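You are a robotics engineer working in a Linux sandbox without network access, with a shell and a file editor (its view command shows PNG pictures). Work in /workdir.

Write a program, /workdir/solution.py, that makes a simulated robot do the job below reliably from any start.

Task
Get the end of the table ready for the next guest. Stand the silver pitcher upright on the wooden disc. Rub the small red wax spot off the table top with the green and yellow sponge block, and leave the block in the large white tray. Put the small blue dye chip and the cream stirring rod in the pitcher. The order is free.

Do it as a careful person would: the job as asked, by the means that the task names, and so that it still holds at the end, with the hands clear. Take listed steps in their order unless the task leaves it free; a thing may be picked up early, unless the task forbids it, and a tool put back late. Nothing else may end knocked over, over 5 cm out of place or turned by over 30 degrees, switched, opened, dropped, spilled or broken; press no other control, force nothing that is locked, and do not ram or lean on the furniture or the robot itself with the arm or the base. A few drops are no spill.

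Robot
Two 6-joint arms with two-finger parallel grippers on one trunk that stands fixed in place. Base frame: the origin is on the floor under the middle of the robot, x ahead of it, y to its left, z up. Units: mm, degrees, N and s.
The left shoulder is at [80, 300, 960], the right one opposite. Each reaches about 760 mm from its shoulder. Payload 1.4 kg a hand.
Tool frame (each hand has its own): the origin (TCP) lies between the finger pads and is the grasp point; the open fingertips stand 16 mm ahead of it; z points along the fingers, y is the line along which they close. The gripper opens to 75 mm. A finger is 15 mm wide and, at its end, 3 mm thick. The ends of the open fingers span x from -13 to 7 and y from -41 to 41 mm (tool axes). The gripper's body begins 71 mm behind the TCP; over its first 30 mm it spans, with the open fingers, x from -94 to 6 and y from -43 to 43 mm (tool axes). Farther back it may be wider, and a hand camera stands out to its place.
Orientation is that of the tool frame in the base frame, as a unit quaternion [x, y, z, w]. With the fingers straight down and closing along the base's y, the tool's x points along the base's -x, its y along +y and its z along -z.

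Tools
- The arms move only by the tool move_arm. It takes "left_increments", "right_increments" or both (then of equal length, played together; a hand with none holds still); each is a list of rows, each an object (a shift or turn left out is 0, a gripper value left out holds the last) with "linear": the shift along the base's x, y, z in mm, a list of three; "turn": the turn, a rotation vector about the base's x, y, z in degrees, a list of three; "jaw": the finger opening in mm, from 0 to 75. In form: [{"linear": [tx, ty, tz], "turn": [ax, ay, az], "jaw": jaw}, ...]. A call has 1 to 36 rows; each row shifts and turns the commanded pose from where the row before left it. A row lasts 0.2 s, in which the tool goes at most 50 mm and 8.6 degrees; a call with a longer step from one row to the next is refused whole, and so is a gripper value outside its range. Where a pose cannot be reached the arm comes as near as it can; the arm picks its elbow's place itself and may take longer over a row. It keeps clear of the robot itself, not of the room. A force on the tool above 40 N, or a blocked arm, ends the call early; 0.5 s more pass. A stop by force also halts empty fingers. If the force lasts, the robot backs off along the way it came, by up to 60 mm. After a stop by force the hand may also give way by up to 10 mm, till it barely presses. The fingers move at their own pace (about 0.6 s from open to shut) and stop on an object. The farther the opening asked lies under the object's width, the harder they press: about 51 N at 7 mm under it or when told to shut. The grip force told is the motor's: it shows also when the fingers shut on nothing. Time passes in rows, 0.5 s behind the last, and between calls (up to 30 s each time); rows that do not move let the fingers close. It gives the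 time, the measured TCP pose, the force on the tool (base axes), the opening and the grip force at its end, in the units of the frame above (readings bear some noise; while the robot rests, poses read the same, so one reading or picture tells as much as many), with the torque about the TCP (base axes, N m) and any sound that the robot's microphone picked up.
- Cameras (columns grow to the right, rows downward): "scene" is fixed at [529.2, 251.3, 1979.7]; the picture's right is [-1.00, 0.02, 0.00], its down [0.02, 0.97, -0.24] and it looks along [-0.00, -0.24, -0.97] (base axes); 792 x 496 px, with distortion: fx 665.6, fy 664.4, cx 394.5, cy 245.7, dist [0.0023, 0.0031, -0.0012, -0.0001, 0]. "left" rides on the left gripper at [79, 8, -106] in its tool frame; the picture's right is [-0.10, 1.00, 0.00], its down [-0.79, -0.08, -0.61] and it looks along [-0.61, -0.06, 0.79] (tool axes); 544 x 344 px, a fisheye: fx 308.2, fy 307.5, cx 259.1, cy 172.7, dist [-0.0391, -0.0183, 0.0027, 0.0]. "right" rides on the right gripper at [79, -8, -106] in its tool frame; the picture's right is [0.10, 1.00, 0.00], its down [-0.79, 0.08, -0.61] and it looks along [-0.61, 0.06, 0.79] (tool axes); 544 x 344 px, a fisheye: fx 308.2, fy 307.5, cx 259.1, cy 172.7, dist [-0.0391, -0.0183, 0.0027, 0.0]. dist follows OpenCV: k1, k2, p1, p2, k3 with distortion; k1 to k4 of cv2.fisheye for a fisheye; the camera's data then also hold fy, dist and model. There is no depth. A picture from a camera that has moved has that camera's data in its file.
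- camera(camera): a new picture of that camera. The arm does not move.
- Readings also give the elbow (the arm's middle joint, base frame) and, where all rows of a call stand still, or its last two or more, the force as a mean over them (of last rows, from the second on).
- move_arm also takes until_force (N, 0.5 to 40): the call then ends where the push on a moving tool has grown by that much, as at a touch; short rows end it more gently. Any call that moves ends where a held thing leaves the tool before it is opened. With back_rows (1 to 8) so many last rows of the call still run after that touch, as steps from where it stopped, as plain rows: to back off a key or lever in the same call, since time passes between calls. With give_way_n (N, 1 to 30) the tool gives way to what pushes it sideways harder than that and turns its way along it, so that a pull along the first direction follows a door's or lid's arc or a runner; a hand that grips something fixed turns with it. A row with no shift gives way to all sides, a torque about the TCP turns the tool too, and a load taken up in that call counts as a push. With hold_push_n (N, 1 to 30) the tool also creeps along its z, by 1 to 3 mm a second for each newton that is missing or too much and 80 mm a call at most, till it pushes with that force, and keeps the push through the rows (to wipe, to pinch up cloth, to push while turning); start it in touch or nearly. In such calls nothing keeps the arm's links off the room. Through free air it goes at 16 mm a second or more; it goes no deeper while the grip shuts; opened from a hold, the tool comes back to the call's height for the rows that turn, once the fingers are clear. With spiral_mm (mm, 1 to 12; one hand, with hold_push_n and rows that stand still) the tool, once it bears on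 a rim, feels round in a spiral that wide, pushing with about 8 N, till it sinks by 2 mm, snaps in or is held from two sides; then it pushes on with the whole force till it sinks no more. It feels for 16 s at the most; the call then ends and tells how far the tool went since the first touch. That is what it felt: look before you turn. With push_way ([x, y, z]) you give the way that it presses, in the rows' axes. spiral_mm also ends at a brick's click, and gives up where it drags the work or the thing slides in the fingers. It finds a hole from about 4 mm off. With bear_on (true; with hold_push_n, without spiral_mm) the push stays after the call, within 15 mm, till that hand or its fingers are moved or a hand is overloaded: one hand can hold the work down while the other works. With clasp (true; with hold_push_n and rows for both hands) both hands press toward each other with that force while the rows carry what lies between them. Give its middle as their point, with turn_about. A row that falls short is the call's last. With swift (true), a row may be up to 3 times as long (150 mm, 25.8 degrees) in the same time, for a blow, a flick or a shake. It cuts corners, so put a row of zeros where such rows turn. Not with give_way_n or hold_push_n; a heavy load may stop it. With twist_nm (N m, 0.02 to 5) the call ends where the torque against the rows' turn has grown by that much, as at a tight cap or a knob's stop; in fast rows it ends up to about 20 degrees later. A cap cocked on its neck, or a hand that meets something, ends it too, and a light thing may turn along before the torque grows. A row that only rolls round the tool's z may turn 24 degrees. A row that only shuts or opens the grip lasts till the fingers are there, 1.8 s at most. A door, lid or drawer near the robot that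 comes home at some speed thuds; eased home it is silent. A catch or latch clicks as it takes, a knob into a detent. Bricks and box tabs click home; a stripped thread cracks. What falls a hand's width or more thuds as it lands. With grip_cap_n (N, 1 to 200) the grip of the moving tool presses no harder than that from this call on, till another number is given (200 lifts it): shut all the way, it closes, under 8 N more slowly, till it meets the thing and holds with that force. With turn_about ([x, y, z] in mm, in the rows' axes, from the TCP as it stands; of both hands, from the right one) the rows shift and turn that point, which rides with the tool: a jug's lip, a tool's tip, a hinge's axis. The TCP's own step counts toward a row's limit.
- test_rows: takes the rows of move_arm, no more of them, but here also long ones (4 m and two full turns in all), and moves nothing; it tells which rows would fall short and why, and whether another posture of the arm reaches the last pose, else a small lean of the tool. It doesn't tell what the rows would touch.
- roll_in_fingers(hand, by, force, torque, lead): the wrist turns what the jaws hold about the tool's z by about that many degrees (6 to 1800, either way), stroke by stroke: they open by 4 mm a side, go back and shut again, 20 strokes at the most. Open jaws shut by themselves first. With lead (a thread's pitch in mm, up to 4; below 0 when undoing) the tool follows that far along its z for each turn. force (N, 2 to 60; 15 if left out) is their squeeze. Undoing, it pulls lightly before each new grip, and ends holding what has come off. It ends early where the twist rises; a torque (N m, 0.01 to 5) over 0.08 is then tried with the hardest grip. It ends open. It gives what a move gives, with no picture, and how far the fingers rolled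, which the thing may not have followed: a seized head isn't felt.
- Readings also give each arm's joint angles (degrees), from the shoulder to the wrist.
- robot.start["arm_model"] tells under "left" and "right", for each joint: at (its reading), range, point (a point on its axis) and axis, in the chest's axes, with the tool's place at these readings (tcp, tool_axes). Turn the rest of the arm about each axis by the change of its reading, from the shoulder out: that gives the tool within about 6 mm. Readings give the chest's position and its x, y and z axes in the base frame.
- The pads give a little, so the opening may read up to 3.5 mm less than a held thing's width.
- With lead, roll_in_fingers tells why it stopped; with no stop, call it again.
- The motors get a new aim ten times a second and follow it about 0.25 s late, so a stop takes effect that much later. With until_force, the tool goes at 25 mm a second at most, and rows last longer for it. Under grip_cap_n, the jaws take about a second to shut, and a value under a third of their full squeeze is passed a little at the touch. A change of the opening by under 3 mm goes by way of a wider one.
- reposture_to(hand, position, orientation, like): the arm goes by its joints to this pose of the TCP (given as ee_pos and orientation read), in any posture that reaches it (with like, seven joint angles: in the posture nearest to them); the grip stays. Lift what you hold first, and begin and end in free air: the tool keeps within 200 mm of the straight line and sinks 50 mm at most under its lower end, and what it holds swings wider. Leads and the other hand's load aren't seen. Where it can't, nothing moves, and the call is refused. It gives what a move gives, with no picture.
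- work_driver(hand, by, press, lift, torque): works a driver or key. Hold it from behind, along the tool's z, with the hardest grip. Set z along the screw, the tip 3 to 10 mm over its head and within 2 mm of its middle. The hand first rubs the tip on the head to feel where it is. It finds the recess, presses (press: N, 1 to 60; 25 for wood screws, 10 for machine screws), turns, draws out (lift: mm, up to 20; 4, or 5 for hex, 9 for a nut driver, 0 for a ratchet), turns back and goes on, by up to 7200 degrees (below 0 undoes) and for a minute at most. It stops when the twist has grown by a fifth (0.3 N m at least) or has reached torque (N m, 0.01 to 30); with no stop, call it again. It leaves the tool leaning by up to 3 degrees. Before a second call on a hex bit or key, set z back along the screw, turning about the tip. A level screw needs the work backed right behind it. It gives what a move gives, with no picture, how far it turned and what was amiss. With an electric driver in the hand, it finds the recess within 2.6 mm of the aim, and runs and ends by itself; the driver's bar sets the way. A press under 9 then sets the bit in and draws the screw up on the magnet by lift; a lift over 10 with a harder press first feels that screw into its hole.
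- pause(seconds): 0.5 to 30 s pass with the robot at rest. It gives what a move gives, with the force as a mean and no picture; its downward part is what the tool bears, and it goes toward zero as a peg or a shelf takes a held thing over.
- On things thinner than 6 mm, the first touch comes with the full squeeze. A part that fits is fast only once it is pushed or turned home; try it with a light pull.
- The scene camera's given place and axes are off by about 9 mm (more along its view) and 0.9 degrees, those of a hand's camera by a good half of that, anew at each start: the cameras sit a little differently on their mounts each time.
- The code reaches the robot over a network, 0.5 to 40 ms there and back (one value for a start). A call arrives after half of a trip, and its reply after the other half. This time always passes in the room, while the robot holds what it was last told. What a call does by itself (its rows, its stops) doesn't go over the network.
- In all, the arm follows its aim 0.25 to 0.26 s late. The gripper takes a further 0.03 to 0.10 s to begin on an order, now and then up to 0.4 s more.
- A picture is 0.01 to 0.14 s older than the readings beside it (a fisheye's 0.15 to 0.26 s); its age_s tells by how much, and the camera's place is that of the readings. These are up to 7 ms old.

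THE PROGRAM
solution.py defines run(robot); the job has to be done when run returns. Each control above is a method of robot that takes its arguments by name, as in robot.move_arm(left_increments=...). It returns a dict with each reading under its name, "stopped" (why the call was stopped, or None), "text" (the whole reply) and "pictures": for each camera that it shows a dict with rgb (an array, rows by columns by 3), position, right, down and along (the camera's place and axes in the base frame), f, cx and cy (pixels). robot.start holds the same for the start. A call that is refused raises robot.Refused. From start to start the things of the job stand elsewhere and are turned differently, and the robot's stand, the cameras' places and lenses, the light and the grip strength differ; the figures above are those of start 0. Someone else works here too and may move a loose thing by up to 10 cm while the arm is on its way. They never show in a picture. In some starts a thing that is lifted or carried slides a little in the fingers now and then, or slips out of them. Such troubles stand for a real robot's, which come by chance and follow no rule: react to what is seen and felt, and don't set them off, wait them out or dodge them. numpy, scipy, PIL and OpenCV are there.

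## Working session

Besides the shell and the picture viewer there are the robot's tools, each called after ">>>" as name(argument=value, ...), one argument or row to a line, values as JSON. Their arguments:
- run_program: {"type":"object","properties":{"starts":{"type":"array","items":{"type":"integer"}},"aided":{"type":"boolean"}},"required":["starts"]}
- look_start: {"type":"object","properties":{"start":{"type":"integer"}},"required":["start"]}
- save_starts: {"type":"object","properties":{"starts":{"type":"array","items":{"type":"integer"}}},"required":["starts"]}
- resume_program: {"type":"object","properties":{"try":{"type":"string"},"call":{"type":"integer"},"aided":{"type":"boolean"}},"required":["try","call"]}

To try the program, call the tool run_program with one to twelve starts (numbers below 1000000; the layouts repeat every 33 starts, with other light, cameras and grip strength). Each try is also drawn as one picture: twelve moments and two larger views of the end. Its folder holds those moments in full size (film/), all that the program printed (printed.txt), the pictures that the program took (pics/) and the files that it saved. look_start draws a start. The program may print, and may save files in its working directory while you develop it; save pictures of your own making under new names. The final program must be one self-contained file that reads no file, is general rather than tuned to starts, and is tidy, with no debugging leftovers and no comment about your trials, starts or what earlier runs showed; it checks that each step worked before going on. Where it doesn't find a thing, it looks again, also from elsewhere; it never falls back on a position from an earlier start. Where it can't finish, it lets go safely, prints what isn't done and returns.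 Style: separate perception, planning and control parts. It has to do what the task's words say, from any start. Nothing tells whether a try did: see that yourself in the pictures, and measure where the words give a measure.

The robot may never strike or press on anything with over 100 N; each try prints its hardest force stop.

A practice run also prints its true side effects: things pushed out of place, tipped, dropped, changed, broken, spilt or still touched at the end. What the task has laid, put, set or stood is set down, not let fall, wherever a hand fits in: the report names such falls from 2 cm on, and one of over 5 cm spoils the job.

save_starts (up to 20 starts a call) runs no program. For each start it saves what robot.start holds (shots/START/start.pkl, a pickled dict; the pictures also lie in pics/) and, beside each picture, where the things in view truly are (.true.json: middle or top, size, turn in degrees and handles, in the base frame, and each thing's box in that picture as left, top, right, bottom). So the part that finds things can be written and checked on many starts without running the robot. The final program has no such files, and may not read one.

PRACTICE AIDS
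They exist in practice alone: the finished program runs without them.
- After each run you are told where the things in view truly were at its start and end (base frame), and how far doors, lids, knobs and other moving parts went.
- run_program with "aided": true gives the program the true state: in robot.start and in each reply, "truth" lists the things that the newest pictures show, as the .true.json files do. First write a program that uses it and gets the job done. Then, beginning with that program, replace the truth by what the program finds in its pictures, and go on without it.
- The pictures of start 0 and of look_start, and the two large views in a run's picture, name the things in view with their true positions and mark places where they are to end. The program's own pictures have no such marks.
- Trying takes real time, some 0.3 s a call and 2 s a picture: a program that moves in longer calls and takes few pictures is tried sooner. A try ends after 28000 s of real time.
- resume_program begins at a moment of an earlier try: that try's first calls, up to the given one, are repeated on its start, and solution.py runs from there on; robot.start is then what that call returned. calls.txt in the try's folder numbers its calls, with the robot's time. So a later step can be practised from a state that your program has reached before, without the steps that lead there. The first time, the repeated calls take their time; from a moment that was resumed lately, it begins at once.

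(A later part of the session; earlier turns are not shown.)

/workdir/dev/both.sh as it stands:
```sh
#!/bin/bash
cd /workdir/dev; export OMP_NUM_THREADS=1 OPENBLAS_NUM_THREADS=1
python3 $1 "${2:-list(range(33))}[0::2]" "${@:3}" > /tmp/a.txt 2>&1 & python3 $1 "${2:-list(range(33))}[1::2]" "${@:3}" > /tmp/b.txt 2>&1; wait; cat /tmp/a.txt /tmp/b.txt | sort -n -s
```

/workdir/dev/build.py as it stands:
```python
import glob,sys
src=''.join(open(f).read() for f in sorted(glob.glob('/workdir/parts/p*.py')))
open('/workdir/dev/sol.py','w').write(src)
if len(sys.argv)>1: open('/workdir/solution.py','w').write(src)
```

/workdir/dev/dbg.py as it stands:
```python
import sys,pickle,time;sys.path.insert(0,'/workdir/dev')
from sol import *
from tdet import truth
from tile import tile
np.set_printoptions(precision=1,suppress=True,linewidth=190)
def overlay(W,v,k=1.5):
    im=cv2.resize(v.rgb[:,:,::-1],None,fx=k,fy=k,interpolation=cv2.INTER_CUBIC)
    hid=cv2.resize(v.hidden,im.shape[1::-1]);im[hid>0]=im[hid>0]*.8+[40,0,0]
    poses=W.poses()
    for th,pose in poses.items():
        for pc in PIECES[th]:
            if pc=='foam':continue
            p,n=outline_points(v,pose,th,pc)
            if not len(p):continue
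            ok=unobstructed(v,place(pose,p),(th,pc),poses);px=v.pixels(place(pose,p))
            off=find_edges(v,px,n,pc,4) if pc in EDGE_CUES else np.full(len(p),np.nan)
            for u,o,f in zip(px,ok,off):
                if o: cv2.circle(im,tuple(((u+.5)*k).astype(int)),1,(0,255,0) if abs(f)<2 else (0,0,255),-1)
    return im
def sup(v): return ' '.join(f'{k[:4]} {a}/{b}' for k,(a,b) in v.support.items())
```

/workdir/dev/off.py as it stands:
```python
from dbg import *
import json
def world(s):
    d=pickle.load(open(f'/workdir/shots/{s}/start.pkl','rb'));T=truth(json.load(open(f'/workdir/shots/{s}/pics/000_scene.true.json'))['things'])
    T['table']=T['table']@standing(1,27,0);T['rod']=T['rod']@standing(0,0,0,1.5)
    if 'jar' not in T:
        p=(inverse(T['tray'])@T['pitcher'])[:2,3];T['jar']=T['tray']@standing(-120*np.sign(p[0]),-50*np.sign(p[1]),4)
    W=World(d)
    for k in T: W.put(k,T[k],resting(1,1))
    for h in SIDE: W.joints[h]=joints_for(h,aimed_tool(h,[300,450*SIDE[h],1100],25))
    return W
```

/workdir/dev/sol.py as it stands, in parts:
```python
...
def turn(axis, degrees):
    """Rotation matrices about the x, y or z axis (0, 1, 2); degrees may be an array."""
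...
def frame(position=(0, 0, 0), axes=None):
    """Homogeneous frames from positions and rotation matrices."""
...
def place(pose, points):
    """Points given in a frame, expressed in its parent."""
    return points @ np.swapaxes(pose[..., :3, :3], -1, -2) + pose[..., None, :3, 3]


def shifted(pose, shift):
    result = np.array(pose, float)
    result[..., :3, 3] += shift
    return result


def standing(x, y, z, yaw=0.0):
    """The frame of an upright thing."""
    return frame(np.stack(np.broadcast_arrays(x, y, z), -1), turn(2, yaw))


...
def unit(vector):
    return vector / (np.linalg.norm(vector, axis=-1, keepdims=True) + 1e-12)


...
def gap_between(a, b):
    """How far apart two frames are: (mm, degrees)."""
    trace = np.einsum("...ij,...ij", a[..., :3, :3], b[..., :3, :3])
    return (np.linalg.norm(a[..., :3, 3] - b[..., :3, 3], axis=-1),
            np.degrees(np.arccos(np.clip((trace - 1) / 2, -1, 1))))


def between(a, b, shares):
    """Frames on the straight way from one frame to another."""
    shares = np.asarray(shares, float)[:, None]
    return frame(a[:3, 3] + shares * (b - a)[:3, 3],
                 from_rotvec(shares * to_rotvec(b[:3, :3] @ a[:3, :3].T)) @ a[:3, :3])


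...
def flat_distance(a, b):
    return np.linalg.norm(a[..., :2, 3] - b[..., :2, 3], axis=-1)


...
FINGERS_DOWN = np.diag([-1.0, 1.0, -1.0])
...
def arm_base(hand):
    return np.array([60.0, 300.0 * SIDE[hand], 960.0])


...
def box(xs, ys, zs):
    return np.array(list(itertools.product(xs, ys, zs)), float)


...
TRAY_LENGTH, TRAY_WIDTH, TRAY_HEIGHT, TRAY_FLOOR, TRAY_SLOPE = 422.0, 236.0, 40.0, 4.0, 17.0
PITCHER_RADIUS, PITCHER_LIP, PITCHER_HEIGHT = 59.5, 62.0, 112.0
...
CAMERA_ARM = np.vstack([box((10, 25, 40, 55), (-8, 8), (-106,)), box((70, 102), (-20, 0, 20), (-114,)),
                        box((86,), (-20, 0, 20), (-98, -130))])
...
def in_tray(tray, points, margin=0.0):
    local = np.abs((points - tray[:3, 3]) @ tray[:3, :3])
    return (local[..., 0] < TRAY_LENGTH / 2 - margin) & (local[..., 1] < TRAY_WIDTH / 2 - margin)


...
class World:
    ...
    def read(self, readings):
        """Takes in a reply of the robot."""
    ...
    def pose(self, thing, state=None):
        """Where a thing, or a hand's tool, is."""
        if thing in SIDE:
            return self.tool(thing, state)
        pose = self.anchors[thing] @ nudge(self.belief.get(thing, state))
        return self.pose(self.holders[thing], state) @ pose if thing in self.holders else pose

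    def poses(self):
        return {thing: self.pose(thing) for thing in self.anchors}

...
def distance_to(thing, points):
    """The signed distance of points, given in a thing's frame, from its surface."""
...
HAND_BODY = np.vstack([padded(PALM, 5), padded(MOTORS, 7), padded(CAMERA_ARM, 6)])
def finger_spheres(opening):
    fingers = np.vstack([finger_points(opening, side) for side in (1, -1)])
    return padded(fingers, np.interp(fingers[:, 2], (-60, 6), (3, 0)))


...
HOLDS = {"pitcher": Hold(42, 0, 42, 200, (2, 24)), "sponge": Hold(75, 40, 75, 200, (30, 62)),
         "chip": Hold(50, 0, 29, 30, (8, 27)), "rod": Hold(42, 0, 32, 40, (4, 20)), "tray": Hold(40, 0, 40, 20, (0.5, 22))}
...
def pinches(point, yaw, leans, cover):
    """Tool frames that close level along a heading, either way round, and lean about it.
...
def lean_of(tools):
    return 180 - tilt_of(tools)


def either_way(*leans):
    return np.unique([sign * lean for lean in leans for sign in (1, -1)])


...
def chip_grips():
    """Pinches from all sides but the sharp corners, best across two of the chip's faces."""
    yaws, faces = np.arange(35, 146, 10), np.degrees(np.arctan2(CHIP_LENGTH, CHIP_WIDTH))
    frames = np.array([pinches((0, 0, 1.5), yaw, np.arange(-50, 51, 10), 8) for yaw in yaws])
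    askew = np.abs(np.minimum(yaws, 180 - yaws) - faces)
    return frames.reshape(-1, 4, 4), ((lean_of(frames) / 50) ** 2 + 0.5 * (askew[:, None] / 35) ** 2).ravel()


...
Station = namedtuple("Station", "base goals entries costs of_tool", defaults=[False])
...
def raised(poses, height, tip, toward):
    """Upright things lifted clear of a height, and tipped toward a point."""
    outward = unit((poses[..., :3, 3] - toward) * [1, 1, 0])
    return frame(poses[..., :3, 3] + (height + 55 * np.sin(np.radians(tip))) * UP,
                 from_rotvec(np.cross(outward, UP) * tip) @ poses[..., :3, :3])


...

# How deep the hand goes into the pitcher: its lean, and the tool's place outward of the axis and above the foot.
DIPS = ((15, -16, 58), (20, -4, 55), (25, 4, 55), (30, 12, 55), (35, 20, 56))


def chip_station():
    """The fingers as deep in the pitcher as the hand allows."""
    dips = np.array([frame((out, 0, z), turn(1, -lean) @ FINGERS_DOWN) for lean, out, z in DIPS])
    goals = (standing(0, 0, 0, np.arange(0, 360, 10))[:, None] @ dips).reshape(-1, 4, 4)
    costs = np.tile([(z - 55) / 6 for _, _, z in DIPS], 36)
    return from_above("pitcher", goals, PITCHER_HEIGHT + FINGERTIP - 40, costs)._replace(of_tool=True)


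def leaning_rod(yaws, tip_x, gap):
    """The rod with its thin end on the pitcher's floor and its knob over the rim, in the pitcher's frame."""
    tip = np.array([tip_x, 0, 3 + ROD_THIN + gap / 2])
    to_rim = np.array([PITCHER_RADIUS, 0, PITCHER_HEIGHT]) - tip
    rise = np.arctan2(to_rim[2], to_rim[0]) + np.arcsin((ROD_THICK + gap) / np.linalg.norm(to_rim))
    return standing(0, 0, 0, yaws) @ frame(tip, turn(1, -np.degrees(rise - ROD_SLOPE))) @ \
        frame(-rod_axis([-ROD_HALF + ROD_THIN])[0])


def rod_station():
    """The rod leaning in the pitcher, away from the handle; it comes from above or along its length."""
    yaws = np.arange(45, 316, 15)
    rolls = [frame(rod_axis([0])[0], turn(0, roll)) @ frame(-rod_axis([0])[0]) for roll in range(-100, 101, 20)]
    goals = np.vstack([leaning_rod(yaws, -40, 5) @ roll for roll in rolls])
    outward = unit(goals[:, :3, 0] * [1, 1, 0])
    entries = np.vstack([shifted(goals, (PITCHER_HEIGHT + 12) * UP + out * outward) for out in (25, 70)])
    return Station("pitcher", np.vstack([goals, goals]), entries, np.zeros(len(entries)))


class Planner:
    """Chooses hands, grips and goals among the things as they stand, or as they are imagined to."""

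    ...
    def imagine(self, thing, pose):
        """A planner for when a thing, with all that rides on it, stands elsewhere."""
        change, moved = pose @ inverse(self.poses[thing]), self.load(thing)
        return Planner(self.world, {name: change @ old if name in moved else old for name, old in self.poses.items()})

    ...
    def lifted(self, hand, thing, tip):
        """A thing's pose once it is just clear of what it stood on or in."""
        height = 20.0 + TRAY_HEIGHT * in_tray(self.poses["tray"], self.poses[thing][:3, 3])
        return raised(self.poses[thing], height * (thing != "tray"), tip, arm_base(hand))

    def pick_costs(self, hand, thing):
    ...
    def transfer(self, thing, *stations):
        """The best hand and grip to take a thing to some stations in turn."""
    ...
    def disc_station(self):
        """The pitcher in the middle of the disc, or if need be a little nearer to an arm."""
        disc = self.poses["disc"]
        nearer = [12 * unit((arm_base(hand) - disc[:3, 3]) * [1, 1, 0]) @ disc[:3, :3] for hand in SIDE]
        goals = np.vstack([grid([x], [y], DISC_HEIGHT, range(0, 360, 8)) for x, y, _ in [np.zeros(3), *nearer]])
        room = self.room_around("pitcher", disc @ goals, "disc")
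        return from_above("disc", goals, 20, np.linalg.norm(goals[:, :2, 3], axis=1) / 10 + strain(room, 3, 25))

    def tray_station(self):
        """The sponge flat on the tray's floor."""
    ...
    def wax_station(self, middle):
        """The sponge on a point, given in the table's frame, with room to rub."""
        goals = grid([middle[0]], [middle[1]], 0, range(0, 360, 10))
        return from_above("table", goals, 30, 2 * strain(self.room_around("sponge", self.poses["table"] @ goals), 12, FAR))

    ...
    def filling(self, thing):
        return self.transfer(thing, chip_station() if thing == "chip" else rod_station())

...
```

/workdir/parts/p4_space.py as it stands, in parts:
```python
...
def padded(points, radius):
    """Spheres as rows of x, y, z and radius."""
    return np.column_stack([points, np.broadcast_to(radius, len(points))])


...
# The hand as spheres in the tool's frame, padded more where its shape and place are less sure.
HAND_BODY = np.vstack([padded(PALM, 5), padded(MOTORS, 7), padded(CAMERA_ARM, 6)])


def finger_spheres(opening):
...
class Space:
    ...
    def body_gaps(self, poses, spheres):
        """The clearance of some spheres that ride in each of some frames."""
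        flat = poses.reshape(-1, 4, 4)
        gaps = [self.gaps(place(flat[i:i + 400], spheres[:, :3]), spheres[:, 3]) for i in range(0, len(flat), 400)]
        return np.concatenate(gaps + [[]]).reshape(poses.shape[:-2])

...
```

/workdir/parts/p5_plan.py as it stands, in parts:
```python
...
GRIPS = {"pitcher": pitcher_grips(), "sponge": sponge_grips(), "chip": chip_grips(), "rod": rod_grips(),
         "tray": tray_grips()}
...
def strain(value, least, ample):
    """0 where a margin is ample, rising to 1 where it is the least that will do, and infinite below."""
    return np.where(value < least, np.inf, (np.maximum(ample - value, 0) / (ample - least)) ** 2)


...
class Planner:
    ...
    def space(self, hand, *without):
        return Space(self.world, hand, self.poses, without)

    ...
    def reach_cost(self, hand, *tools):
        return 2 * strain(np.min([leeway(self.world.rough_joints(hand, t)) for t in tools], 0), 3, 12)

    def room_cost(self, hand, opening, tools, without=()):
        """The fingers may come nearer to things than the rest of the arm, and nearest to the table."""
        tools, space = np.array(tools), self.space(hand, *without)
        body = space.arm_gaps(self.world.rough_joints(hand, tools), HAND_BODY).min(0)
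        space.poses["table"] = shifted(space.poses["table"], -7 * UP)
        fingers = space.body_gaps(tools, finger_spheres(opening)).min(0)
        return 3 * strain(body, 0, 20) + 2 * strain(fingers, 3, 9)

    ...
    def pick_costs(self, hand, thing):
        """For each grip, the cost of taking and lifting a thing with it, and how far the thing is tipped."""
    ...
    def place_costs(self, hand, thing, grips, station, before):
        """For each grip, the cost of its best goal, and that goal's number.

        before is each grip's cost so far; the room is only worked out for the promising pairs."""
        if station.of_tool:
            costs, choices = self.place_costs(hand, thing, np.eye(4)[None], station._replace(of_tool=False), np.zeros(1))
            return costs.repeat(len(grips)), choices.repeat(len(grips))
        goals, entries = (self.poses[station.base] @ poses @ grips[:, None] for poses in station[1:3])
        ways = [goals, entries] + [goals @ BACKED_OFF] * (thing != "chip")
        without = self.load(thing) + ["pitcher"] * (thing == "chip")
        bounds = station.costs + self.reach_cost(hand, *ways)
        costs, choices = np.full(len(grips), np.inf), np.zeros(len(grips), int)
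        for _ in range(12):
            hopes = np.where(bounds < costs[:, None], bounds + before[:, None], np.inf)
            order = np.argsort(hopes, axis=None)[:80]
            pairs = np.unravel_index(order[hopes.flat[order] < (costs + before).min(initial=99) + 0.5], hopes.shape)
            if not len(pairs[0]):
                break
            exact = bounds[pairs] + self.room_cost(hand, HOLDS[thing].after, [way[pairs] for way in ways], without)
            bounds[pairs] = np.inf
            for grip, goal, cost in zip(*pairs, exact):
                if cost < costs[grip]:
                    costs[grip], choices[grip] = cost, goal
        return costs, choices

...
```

```bash
cd /workdir; python3 - <<'E'
import re
p='parts/p5_plan.py';s=open(p).read()
a=s.index("# How deep the hand goes into the pitcher");b=s.index("def leaning_rod")
s=s[:a]+'''# How deep the hand goes into the pitcher: its lean, and the tool's place outward of the axis and above the foot.
DIPS = ((20, -4, 62), (25, 2, 61), (30, 10, 62), (35, 18, 61), (40, 22, 68), (45, 24, 78), (50, 22, 86),
        (55, 18, 94), (60, 12, 104), (65, 0, 113))


def chip_station():
    """The fingers as deep in the pitcher as the hand allows; it may lean more while it comes over the rim."""
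    def dipped(lean, out, z):
        return frame((out, 0, z), turn(1, -lean) @ FINGERS_DOWN)

    ways = np.array([between(dipped(lean + more, out - more / 2, PITCHER_HEIGHT + 34), dipped(lean, out, z),
                             np.linspace(0, 1, 6)) for lean, out, z in DIPS for more in (0, 10, 20)])
    ways = (standing(0, 0, 0, np.arange(0, 360, 10))[:, None, None] @ ways).reshape(-1, 6, 4, 4)
    spheres = np.vstack([HAND_BODY, finger_spheres(HOLDS["chip"].after)])
    ways = ways[[(distance_to("pitcher", place(way, spheres[:, :3])) - spheres[:, 3]).min() > 2.5 for way in ways]]
    costs = (ways[:, -1, 2, 3] - 61) / 18 + gap_between(ways[:, 0], ways[:, -1])[1] / 80
    return Station("pitcher", ways[:, -1], ways[:, 0], costs, of_tool=True)


'''+s[b:]
s=s.replace('''    return Station("pitcher", np.vstack([goals, goals]), entries, np.zeros(len(entries)))
''','''    return Station("pitcher", np.vstack([goals, goals]), entries, np.zeros(len(entries)))


FILLING_STATIONS = {"chip": chip_station(), "rod": rod_station()}
''')
s=s.replace('return self.transfer(thing, chip_station() if thing == "chip" else rod_station())','return self.transfer(thing, FILLING_STATIONS[thing])')
s=s.replace('''    frames = np.array([pinches((0, 0, 1.5), yaw, np.arange(-50, 51, 10), 8) for yaw in yaws])
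''','''    frames = np.array([pinches((0, 0, 1.5), yaw, either_way(0, 12, 22, 30, 36, 41, 45, 50, 55), 8) for yaw in yaws])
''')
s=s.replace('''        height = 20.0 + TRAY_HEIGHT * in_tray(self.poses["tray"], self.poses[thing][:3, 3])
        return raised(self.poses[thing], height * (thing != "tray"), tip, arm_base(hand))
''','''        pose = self.poses[thing]
        if thing == "tray":
            return pose
        if in_tray(self.poses["tray"], pose[:3, 3]):
            return raised(pose, TRAY_HEIGHT + 18, tip, arm_base(hand))
        return raised(shifted(pose, 8 * unit((arm_base(hand) - pose[:3, 3]) * [1, 1, 0])), 20, tip, arm_base(hand))
''')
open(p,'w').write(s)
E
python3 dev/build.py; cat > dev/t_plan.py <<'E'
from off import *
def d(t): 
    return f"{t.cost:.1f}"+(f"{t.hand[0]}/{lean_of(t.grip):.0f}"+(f'+{t.tip}' if t.tip else '')+('H' if t.thing=='pitcher' and np.hypot(*t.grip[:2,3])>85 else '') if t.hand else '')
def fz(t): return d(t)+(f"z{t.stations[0].goals[t.choices[0]][2,3]:.0f}" if t.hand else '')
for s in eval(sys.argv[1]):
    W=world(s);P=Planner(W);t0=time.process_time();o=[]
    dist=lambda th,h:flat_distance(P.poses[th],frame(arm_base(h)))
    o.append(f"P{dist('pitcher','right'):.0f}/{dist('pitcher','left'):.0f} D{dist('disc','left'):.0f}")
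    pick=P.transfer('pitcher');o.append('pick '+d(pick)+' dir '+d(P.transfer('pitcher',P.disc_station())))
    Q=P.imagine('pitcher',P.poses['disc']@standing(0,0,14))
    o.append('spg '+d(P.transfer('sponge',P.wax_station((96,-48))))+' '+d(P.transfer('sponge',P.wax_station((96,-48)),P.tray_station()))+' '+d(Q.transfer('sponge',Q.wax_station((96,-48)),Q.tray_station())))
    o.append('picks '+d(P.transfer('chip'))+' '+d(P.imagine('rod',standing(0,0,0)).transfer('chip'))+' '+d(P.transfer('rod')))
    o.append('atdisc '+fz(Q.filling('chip'))+' '+d(Q.filling('rod')))
    o.append('intray '+fz(P.filling('chip'))+' '+d(P.filling('rod')))
    print(s,' | '.join(o),f'{time.process_time()-t0:.0f}s',flush=True)
E
time bash dev/both.sh t_plan.py; python3 - <<'E'
import sys,time;sys.path.insert(0,'/workdir/dev');t=time.time()
from sol import *
print(time.time()-t);st=FILLING_STATIONS['chip'];print(len(st.goals));import collections;print(collections.Counter((round(g[2,3]),round(gap_between(g,e)[1])) for g,e in zip(st.goals,st.entries)))
E
```

```text
0 P624/714 D491 | pick 1.1r/54+10 dir 1.4r/60 | spg 0.4r/20 inf 1.3r/38 | picks 0.2l/22 0.2l/22 0.0l/12 | atdisc 0.4l/22z61 0.4l/12 | intray 2.4r/22z94 2.8l/17 6s
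1 P598/779 D637 | pick 0.3r/48+10 dir 0.9l/68+10H | spg 0.3r/10 inf 1.0r/38 | picks 0.1l/12 0.1l/12 0.0l/12 | atdisc 2.6l/12z104 0.6l/12 | intray 2.1r/36z86 inf 6s
2 P754/889 D597 | pick inf dir inf | spg 0.3r/10 2.0r/30 2.0r/30 | picks 0.0l/0 0.0l/0 0.0l/12 | atdisc 1.8l/0z86 0.5l/12 | intray inf inf 7s
3 P594/688 D589 | pick 0.0l/62H dir 0.0l/62H | spg 0.3r/10 inf 1.1r/38 | picks 0.0l/0 0.0l/0 0.0l/12 | atdisc 1.5l/0z86 0.5l/12 | intray 1.7r/22z86 2.8l/17 8s
4 P690/933 D774 | pick 3.2r/65+10 dir inf | spg 0.4r/20 1.9r/45 1.3r/45 | picks 3.7l/45+10 3.7l/45+10 1.7l/42+10 | atdisc inf 5.8l/38 | intray inf inf 2s
5 P631/655 D558 | pick 1.1r/54+10 dir 1.8l/60+10 | spg 0.3r/10 inf 1.3r/38 | picks 0.1l/12 0.1l/12 0.0l/12 | atdisc 0.8l/12z68 0.4l/12 | intray 2.7r/22z104 0.5l/24 7s
6 P570/850 D786 | pick 0.0r/48 dir inf | spg 0.4r/20 inf 0.7r/30 | picks 0.6r/36 0.6r/36 1.7l/42+10 | atdisc inf inf | intray 1.7r/36z78 inf 2s
7 P728/921 D523 | pick 0.5r/55+10H dir 0.5r/55+10H | spg 0.4r/20 inf inf | picks 0.7l/36 0.7l/36 0.0l/12 | atdisc 2.3l/45z61 0.5l/27 | intray inf inf 4s
8 P670/957 D476 | pick 0.0r/48H dir 0.0r/48H | spg 0.3r/10 inf 2.4r/45 | picks 0.2r/22 0.2r/22 0.0l/12 | atdisc 0.7r/22z68 0.5l/27 | intray 3.7r/22z113 4.4r/17 5s
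9 P609/815 D574 | pick 0.3r/48+10 dir 2.1r/65 | spg 0.3r/0 inf 1.1r/38 | picks 0.0l/0 0.0l/0 0.0l/12 | atdisc 1.3l/0z78 0.5l/24 | intray 2.3r/30z94 3.2r/33 6s
10 P636/744 D594 | pick 1.2r/54+10 dir inf | spg 1.0r/30 inf 1.7r/45 | picks 0.2l/22 0.2l/22 0.0l/12 | atdisc 1.8l/22z86 0.6l/24 | intray 2.9r/30z104 3.8l/17 5s
11 P619/753 D443 | pick 0.6r/48+10 dir 1.0r/54+10 | spg 0.4r/10 inf 1.4r/38 | picks 0.1r/12 0.1r/12 0.0l/12 | atdisc 0.2l/22z61 0.4l/24 | intray 2.0r/12z94 3.9r/42 6s
12 P663/819 D544 | pick 1.9r/60+10 dir 3.0r/65+10 | spg 0.4r/10 inf 1.8r/45 | picks 0.1l/12 0.1l/12 0.0l/12 | atdisc 1.0l/22z61 0.4l/12 | intray 3.7r/41z113 inf 5s
13 P601/971 D745 | pick 0.0r/48H dir 0.0r/48H | spg 0.4r/20 4.3r/45 1.1r/38 | picks 1.1l/50 1.1l/50 1.7l/42+10 | atdisc inf 5.2l/38 | intray inf inf 3s
14 P758/959 D687 | pick inf dir inf | spg 0.3r/10 3.2r/30 3.2r/30 | picks 0.1l/12 0.1l/12 0.0l/12 | atdisc inf 0.7l/27 | intray inf inf 5s
15 P761/920 D678 | pick inf dir inf | spg 0.3r/10 4.4r/38 4.4r/38 | picks 0.2l/12 0.2l/12 0.0l/12 | atdisc 4.1l/12z113 0.7l/27 | intray inf inf 5s
16 P609/970 D741 | pick 0.3r/48+10 dir 1.3r/60 | spg 0.4r/20 0.4r/20 0.4r/20 | picks 4.8l/50 4.8l/50 1.7l/42+10 | atdisc inf 5.2l/38 | intray inf inf 3s
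17 P770/760 D529 | pick inf dir inf | spg 0.3r/10 inf inf | picks 0.1l/12 0.1l/12 0.0l/12 | atdisc 0.6l/30z61 0.4l/12 | intray inf 5.7l/17 6s
18 P706/1020 D823 | pick inf dir inf | spg 0.5r/20 0.8r/30 0.8r/30 | picks 0.4l/30 0.4l/30 1.7l/42+10 | atdisc inf inf | intray inf inf 3s
19 P615/805 D658 | pick 0.4r/48+10 dir inf | spg 0.4r/20 inf 1.3r/38 | picks 1.5r/45 1.5r/45 0.0l/12 | atdisc 7.1l/45z113 0.7l/36 | intray 3.4r/45z94 5.2r/42+10 5s
20 P664/993 D836 | pick 1.9r/60+10 dir inf | spg 0.4r/20 1.2r/30 1.2r/30 | picks 0.7r/41 0.7r/41 1.7l/42+10 | atdisc inf inf | intray 3.7r/41z113 inf 3s
21 P666/785 D641 | pick 2.0r/60+10 dir inf | spg 3.2r/30 inf inf | picks 0.3l/22 0.3l/22 0.0l/12 | atdisc 3.0l/22z104 0.8l/12 | intray 4.0r/41z113 inf 5s
22 P566/768 D712 | pick 0.0r/48 dir inf | spg 0.3r/10 inf 0.8r/30 | picks 0.4l/30 0.4l/30 0.0l/12 | atdisc inf 1.1l/0 | intray 1.3r/30z68 3.7r/42 5s
23 P602/756 D603 | pick 0.3r/48+10 dir inf | spg 0.3r/0 inf inf | picks 0.2l/22 0.2l/22 0.0l/12 | atdisc 2.2l/22z94 0.7l/27 | intray 2.1r/30z86 3.1r/33 6s
24 P614/981 D794 | pick 0.4r/48+10 dir inf | spg 0.4r/20 0.4r/20 0.4r/20 | picks 0.6r/36 0.6r/36 1.7l/42+10 | atdisc inf inf | intray 2.6r/36z94 inf 3s
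25 P606/733 D662 | pick 0.3r/48+10 dir inf | spg 0.3r/10 inf 1.1r/38 | picks 0.1l/12 0.1l/12 0.0l/12 | atdisc 3.1l/12z113 0.7l/12 | intray 3.5r/55z94 3.0l/17 6s
26 P621/833 D598 | pick 0.9r/48+10 dir 1.2r/54+10 | spg 0.3r/10 inf 1.3r/45 | picks 0.2r/22 0.2r/22 0.0l/12 | atdisc 2.3l/30z86 0.5l/24 | intray 2.2r/22z94 4.0r/42 5s
27 P636/744 D636 | pick 1.2r/54+10 dir inf | spg 0.7r/30 inf 1.3r/45 | picks 0.4l/22 0.4l/22 0.0l/12 | atdisc 2.9l/22z104 0.8l/12 | intray inf 3.8l/17 5s
28 P741/945 D644 | pick inf dir inf | spg 0.3r/0 1.3r/30 1.3r/30 | picks 0.2l/22 0.2l/22 0.0l/12 | atdisc 3.0l/22z104 0.7l/27 | intray inf inf 5s
29 P577/675 D561 | pick 0.1r/48 dir 2.7l/65+10 | spg 0.3r/10 inf 0.8r/30 | picks 0.1l/12 0.1l/12 0.0l/12 | atdisc 1.1l/12z68 0.4l/12 | intray 1.4r/22z78 0.7l/36 7s
30 P547/830 D788 | pick 0.0r/48 dir inf | spg 0.4r/20 2.5r/45 0.7r/30 | picks 0.7l/41 0.7l/41 1.7l/42+10 | atdisc inf 6.5l/38 | intray 1.2r/41z61 inf 3s
31 P762/937 D594 | pick inf dir inf | spg 0.3r/0 inf inf | picks 0.1l/12 0.1l/12 0.0l/12 | atdisc 1.7l/12z86 0.7l/27 | intray inf inf 6s
32 P669/722 D489 | pick 2.4r/60+10 dir 5.1r/65+10 | spg 0.3r/10 inf inf | picks 0.0l/0 0.0l/0 0.0l/12 | atdisc 0.1l/0z61 0.4l/12 | intray 4.6r/45z113 2.9l/17 8s
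3.0619595050811768
976
Counter({(62, 0): 69, (62, 10): 69, (62, 20): 69, (61, 0): 67, (61, 10): 67, (61, 20): 67, (104, 0): 33, (104, 10): 33, (113, 0): 33, (113, 10): 33, (113, 20): 33, (68, 0): 31, (68, 10): 31, (68, 20): 31, (78, 0): 31, (78, 10): 31, (78, 20): 31, (86, 0): 31, (86, 10): 31, (86, 20): 31, (94, 0): 31, (94, 10): 31, (94, 20): 31, (104, 20): 31})
real	1m38.226s
user	2m51.765s
sys	0m4.203s
```

```bash
cd /workdir; python3 - <<'E'
p='parts/p5_plan.py';s=open(p).read()
old=s[s.index("        bounds = station.costs + self.reach_cost(hand, *ways)"):s.index("            for grip, goal, cost in zip(*pairs, exact):")]
new='''        reach = station.costs + self.reach_cost(hand, *ways)
        bounds, kept = reach.copy(), np.isfinite(reach)
        bounds[kept] += 3 * strain(self.space(hand, *without).body_gaps(goals[kept], HAND_CORNERS), 0, 20)
        costs, choices = np.full(len(grips), np.inf), np.zeros(len(grips), int)
        for _ in range(12):
            hopes = np.where(bounds < costs[:, None], bounds + before[:, None], np.inf)
            order = np.argsort(hopes, axis=None)[:80]
            pairs = np.unravel_index(order[hopes.flat[order] < (costs + before).min(initial=99) + 0.5], hopes.shape)
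            if not len(pairs[0]):
                break
            exact = reach[pairs] + self.room_cost(hand, HOLDS[thing].after, [way[pairs] for way in ways], without)
            bounds[pairs] = np.inf
'''
s=s.replace(old,new)
open(p,'w').write(s)
p='parts/p4_space.py';s=open(p).read()
s=s.replace('''padded(CAMERA_ARM, 6)])
''','''padded(CAMERA_ARM, 6)])
HAND_CORNERS = np.vstack([padded(box((-94, 6), (-43, 43), (-71,)), 5), padded(CAMERA_ARM[-12:], 6)])
''')
open(p,'w').write(s)
E
python3 dev/build.py; cat > dev/d2.py <<'E'
from off import *
from t_plan import d
E
sed -i 's/^for s in eval(sys.argv\[1\]):/for s in eval(sys.argv[1]) if __name__=="__main__" else ():/' dev/t_plan.py
cat >> dev/d2.py <<'E'
for s in eval(sys.argv[1]):
    W=world(s);P=Planner(W);t0=time.process_time()
    Q=P.imagine('pitcher',P.poses['disc']@standing(0,0,14));st=Q.tray_station()
    g=GRIPS['sponge'][0];h='right'
    pc=Q.pick_costs(h,'sponge')[0]
    pl=np.array([Q.place_costs(h,'sponge',x[None],st,np.zeros(1))[0][0] for x in g])
    print(s,d(P.transfer('sponge',P.wax_station((96,-48)),P.tray_station())),d(Q.transfer('sponge',Q.wax_station((96,-48)),st)),' '.join(f"{lean_of(x)*np.sign(x[2,0]):.0f}:{a:.1f}/{b:.1f}" for x,a,b in zip(g,pc,pl) if np.isfinite(b)))
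E
bash dev/both.sh d2.py "[7,17,21,23,31,32,14,15,13,8,10,2]"
```

```text
2 2.0r/30 2.0r/30 20:inf/4.9 20:inf/4.9 -30:0.7/1.3 -30:inf/1.3 -38:1.0/1.6 -38:inf/1.6 -45:1.3/1.2 -45:inf/1.2
7 inf inf 
8 inf 2.4r/45 -45:1.3/1.1 -45:inf/1.1
10 inf 1.7r/45 -38:1.0/0.4 -38:inf/0.4 -45:1.3/0.0 -45:inf/0.0
13 4.3r/45 1.1r/38 -30:0.7/0.9 -30:inf/0.9 -38:1.0/0.1 -38:inf/0.1 -45:1.3/0.0 -45:inf/0.0
14 3.2r/30 3.2r/30 -30:0.7/2.5 -30:inf/2.5 -38:1.0/1.7 -38:inf/1.7 -45:1.3/1.8 -45:inf/1.8
15 4.4r/38 4.4r/38 -38:1.0/3.5 -38:inf/3.5 -45:1.3/1.8 -45:inf/1.8
17 inf inf 
21 inf inf -45:inf/0.7 -45:inf/0.7
23 inf inf -30:2.7/0.4 -30:1.8/0.4 -38:inf/0.0 -38:inf/0.0 -45:inf/0.0 -45:inf/0.0
31 inf inf -30:inf/2.4 -30:1.3/2.4 -38:inf/1.6 -38:2.9/1.6 -45:inf/0.8 -45:inf/0.8
32 inf inf -45:inf/0.4 -45:inf/0.4
```

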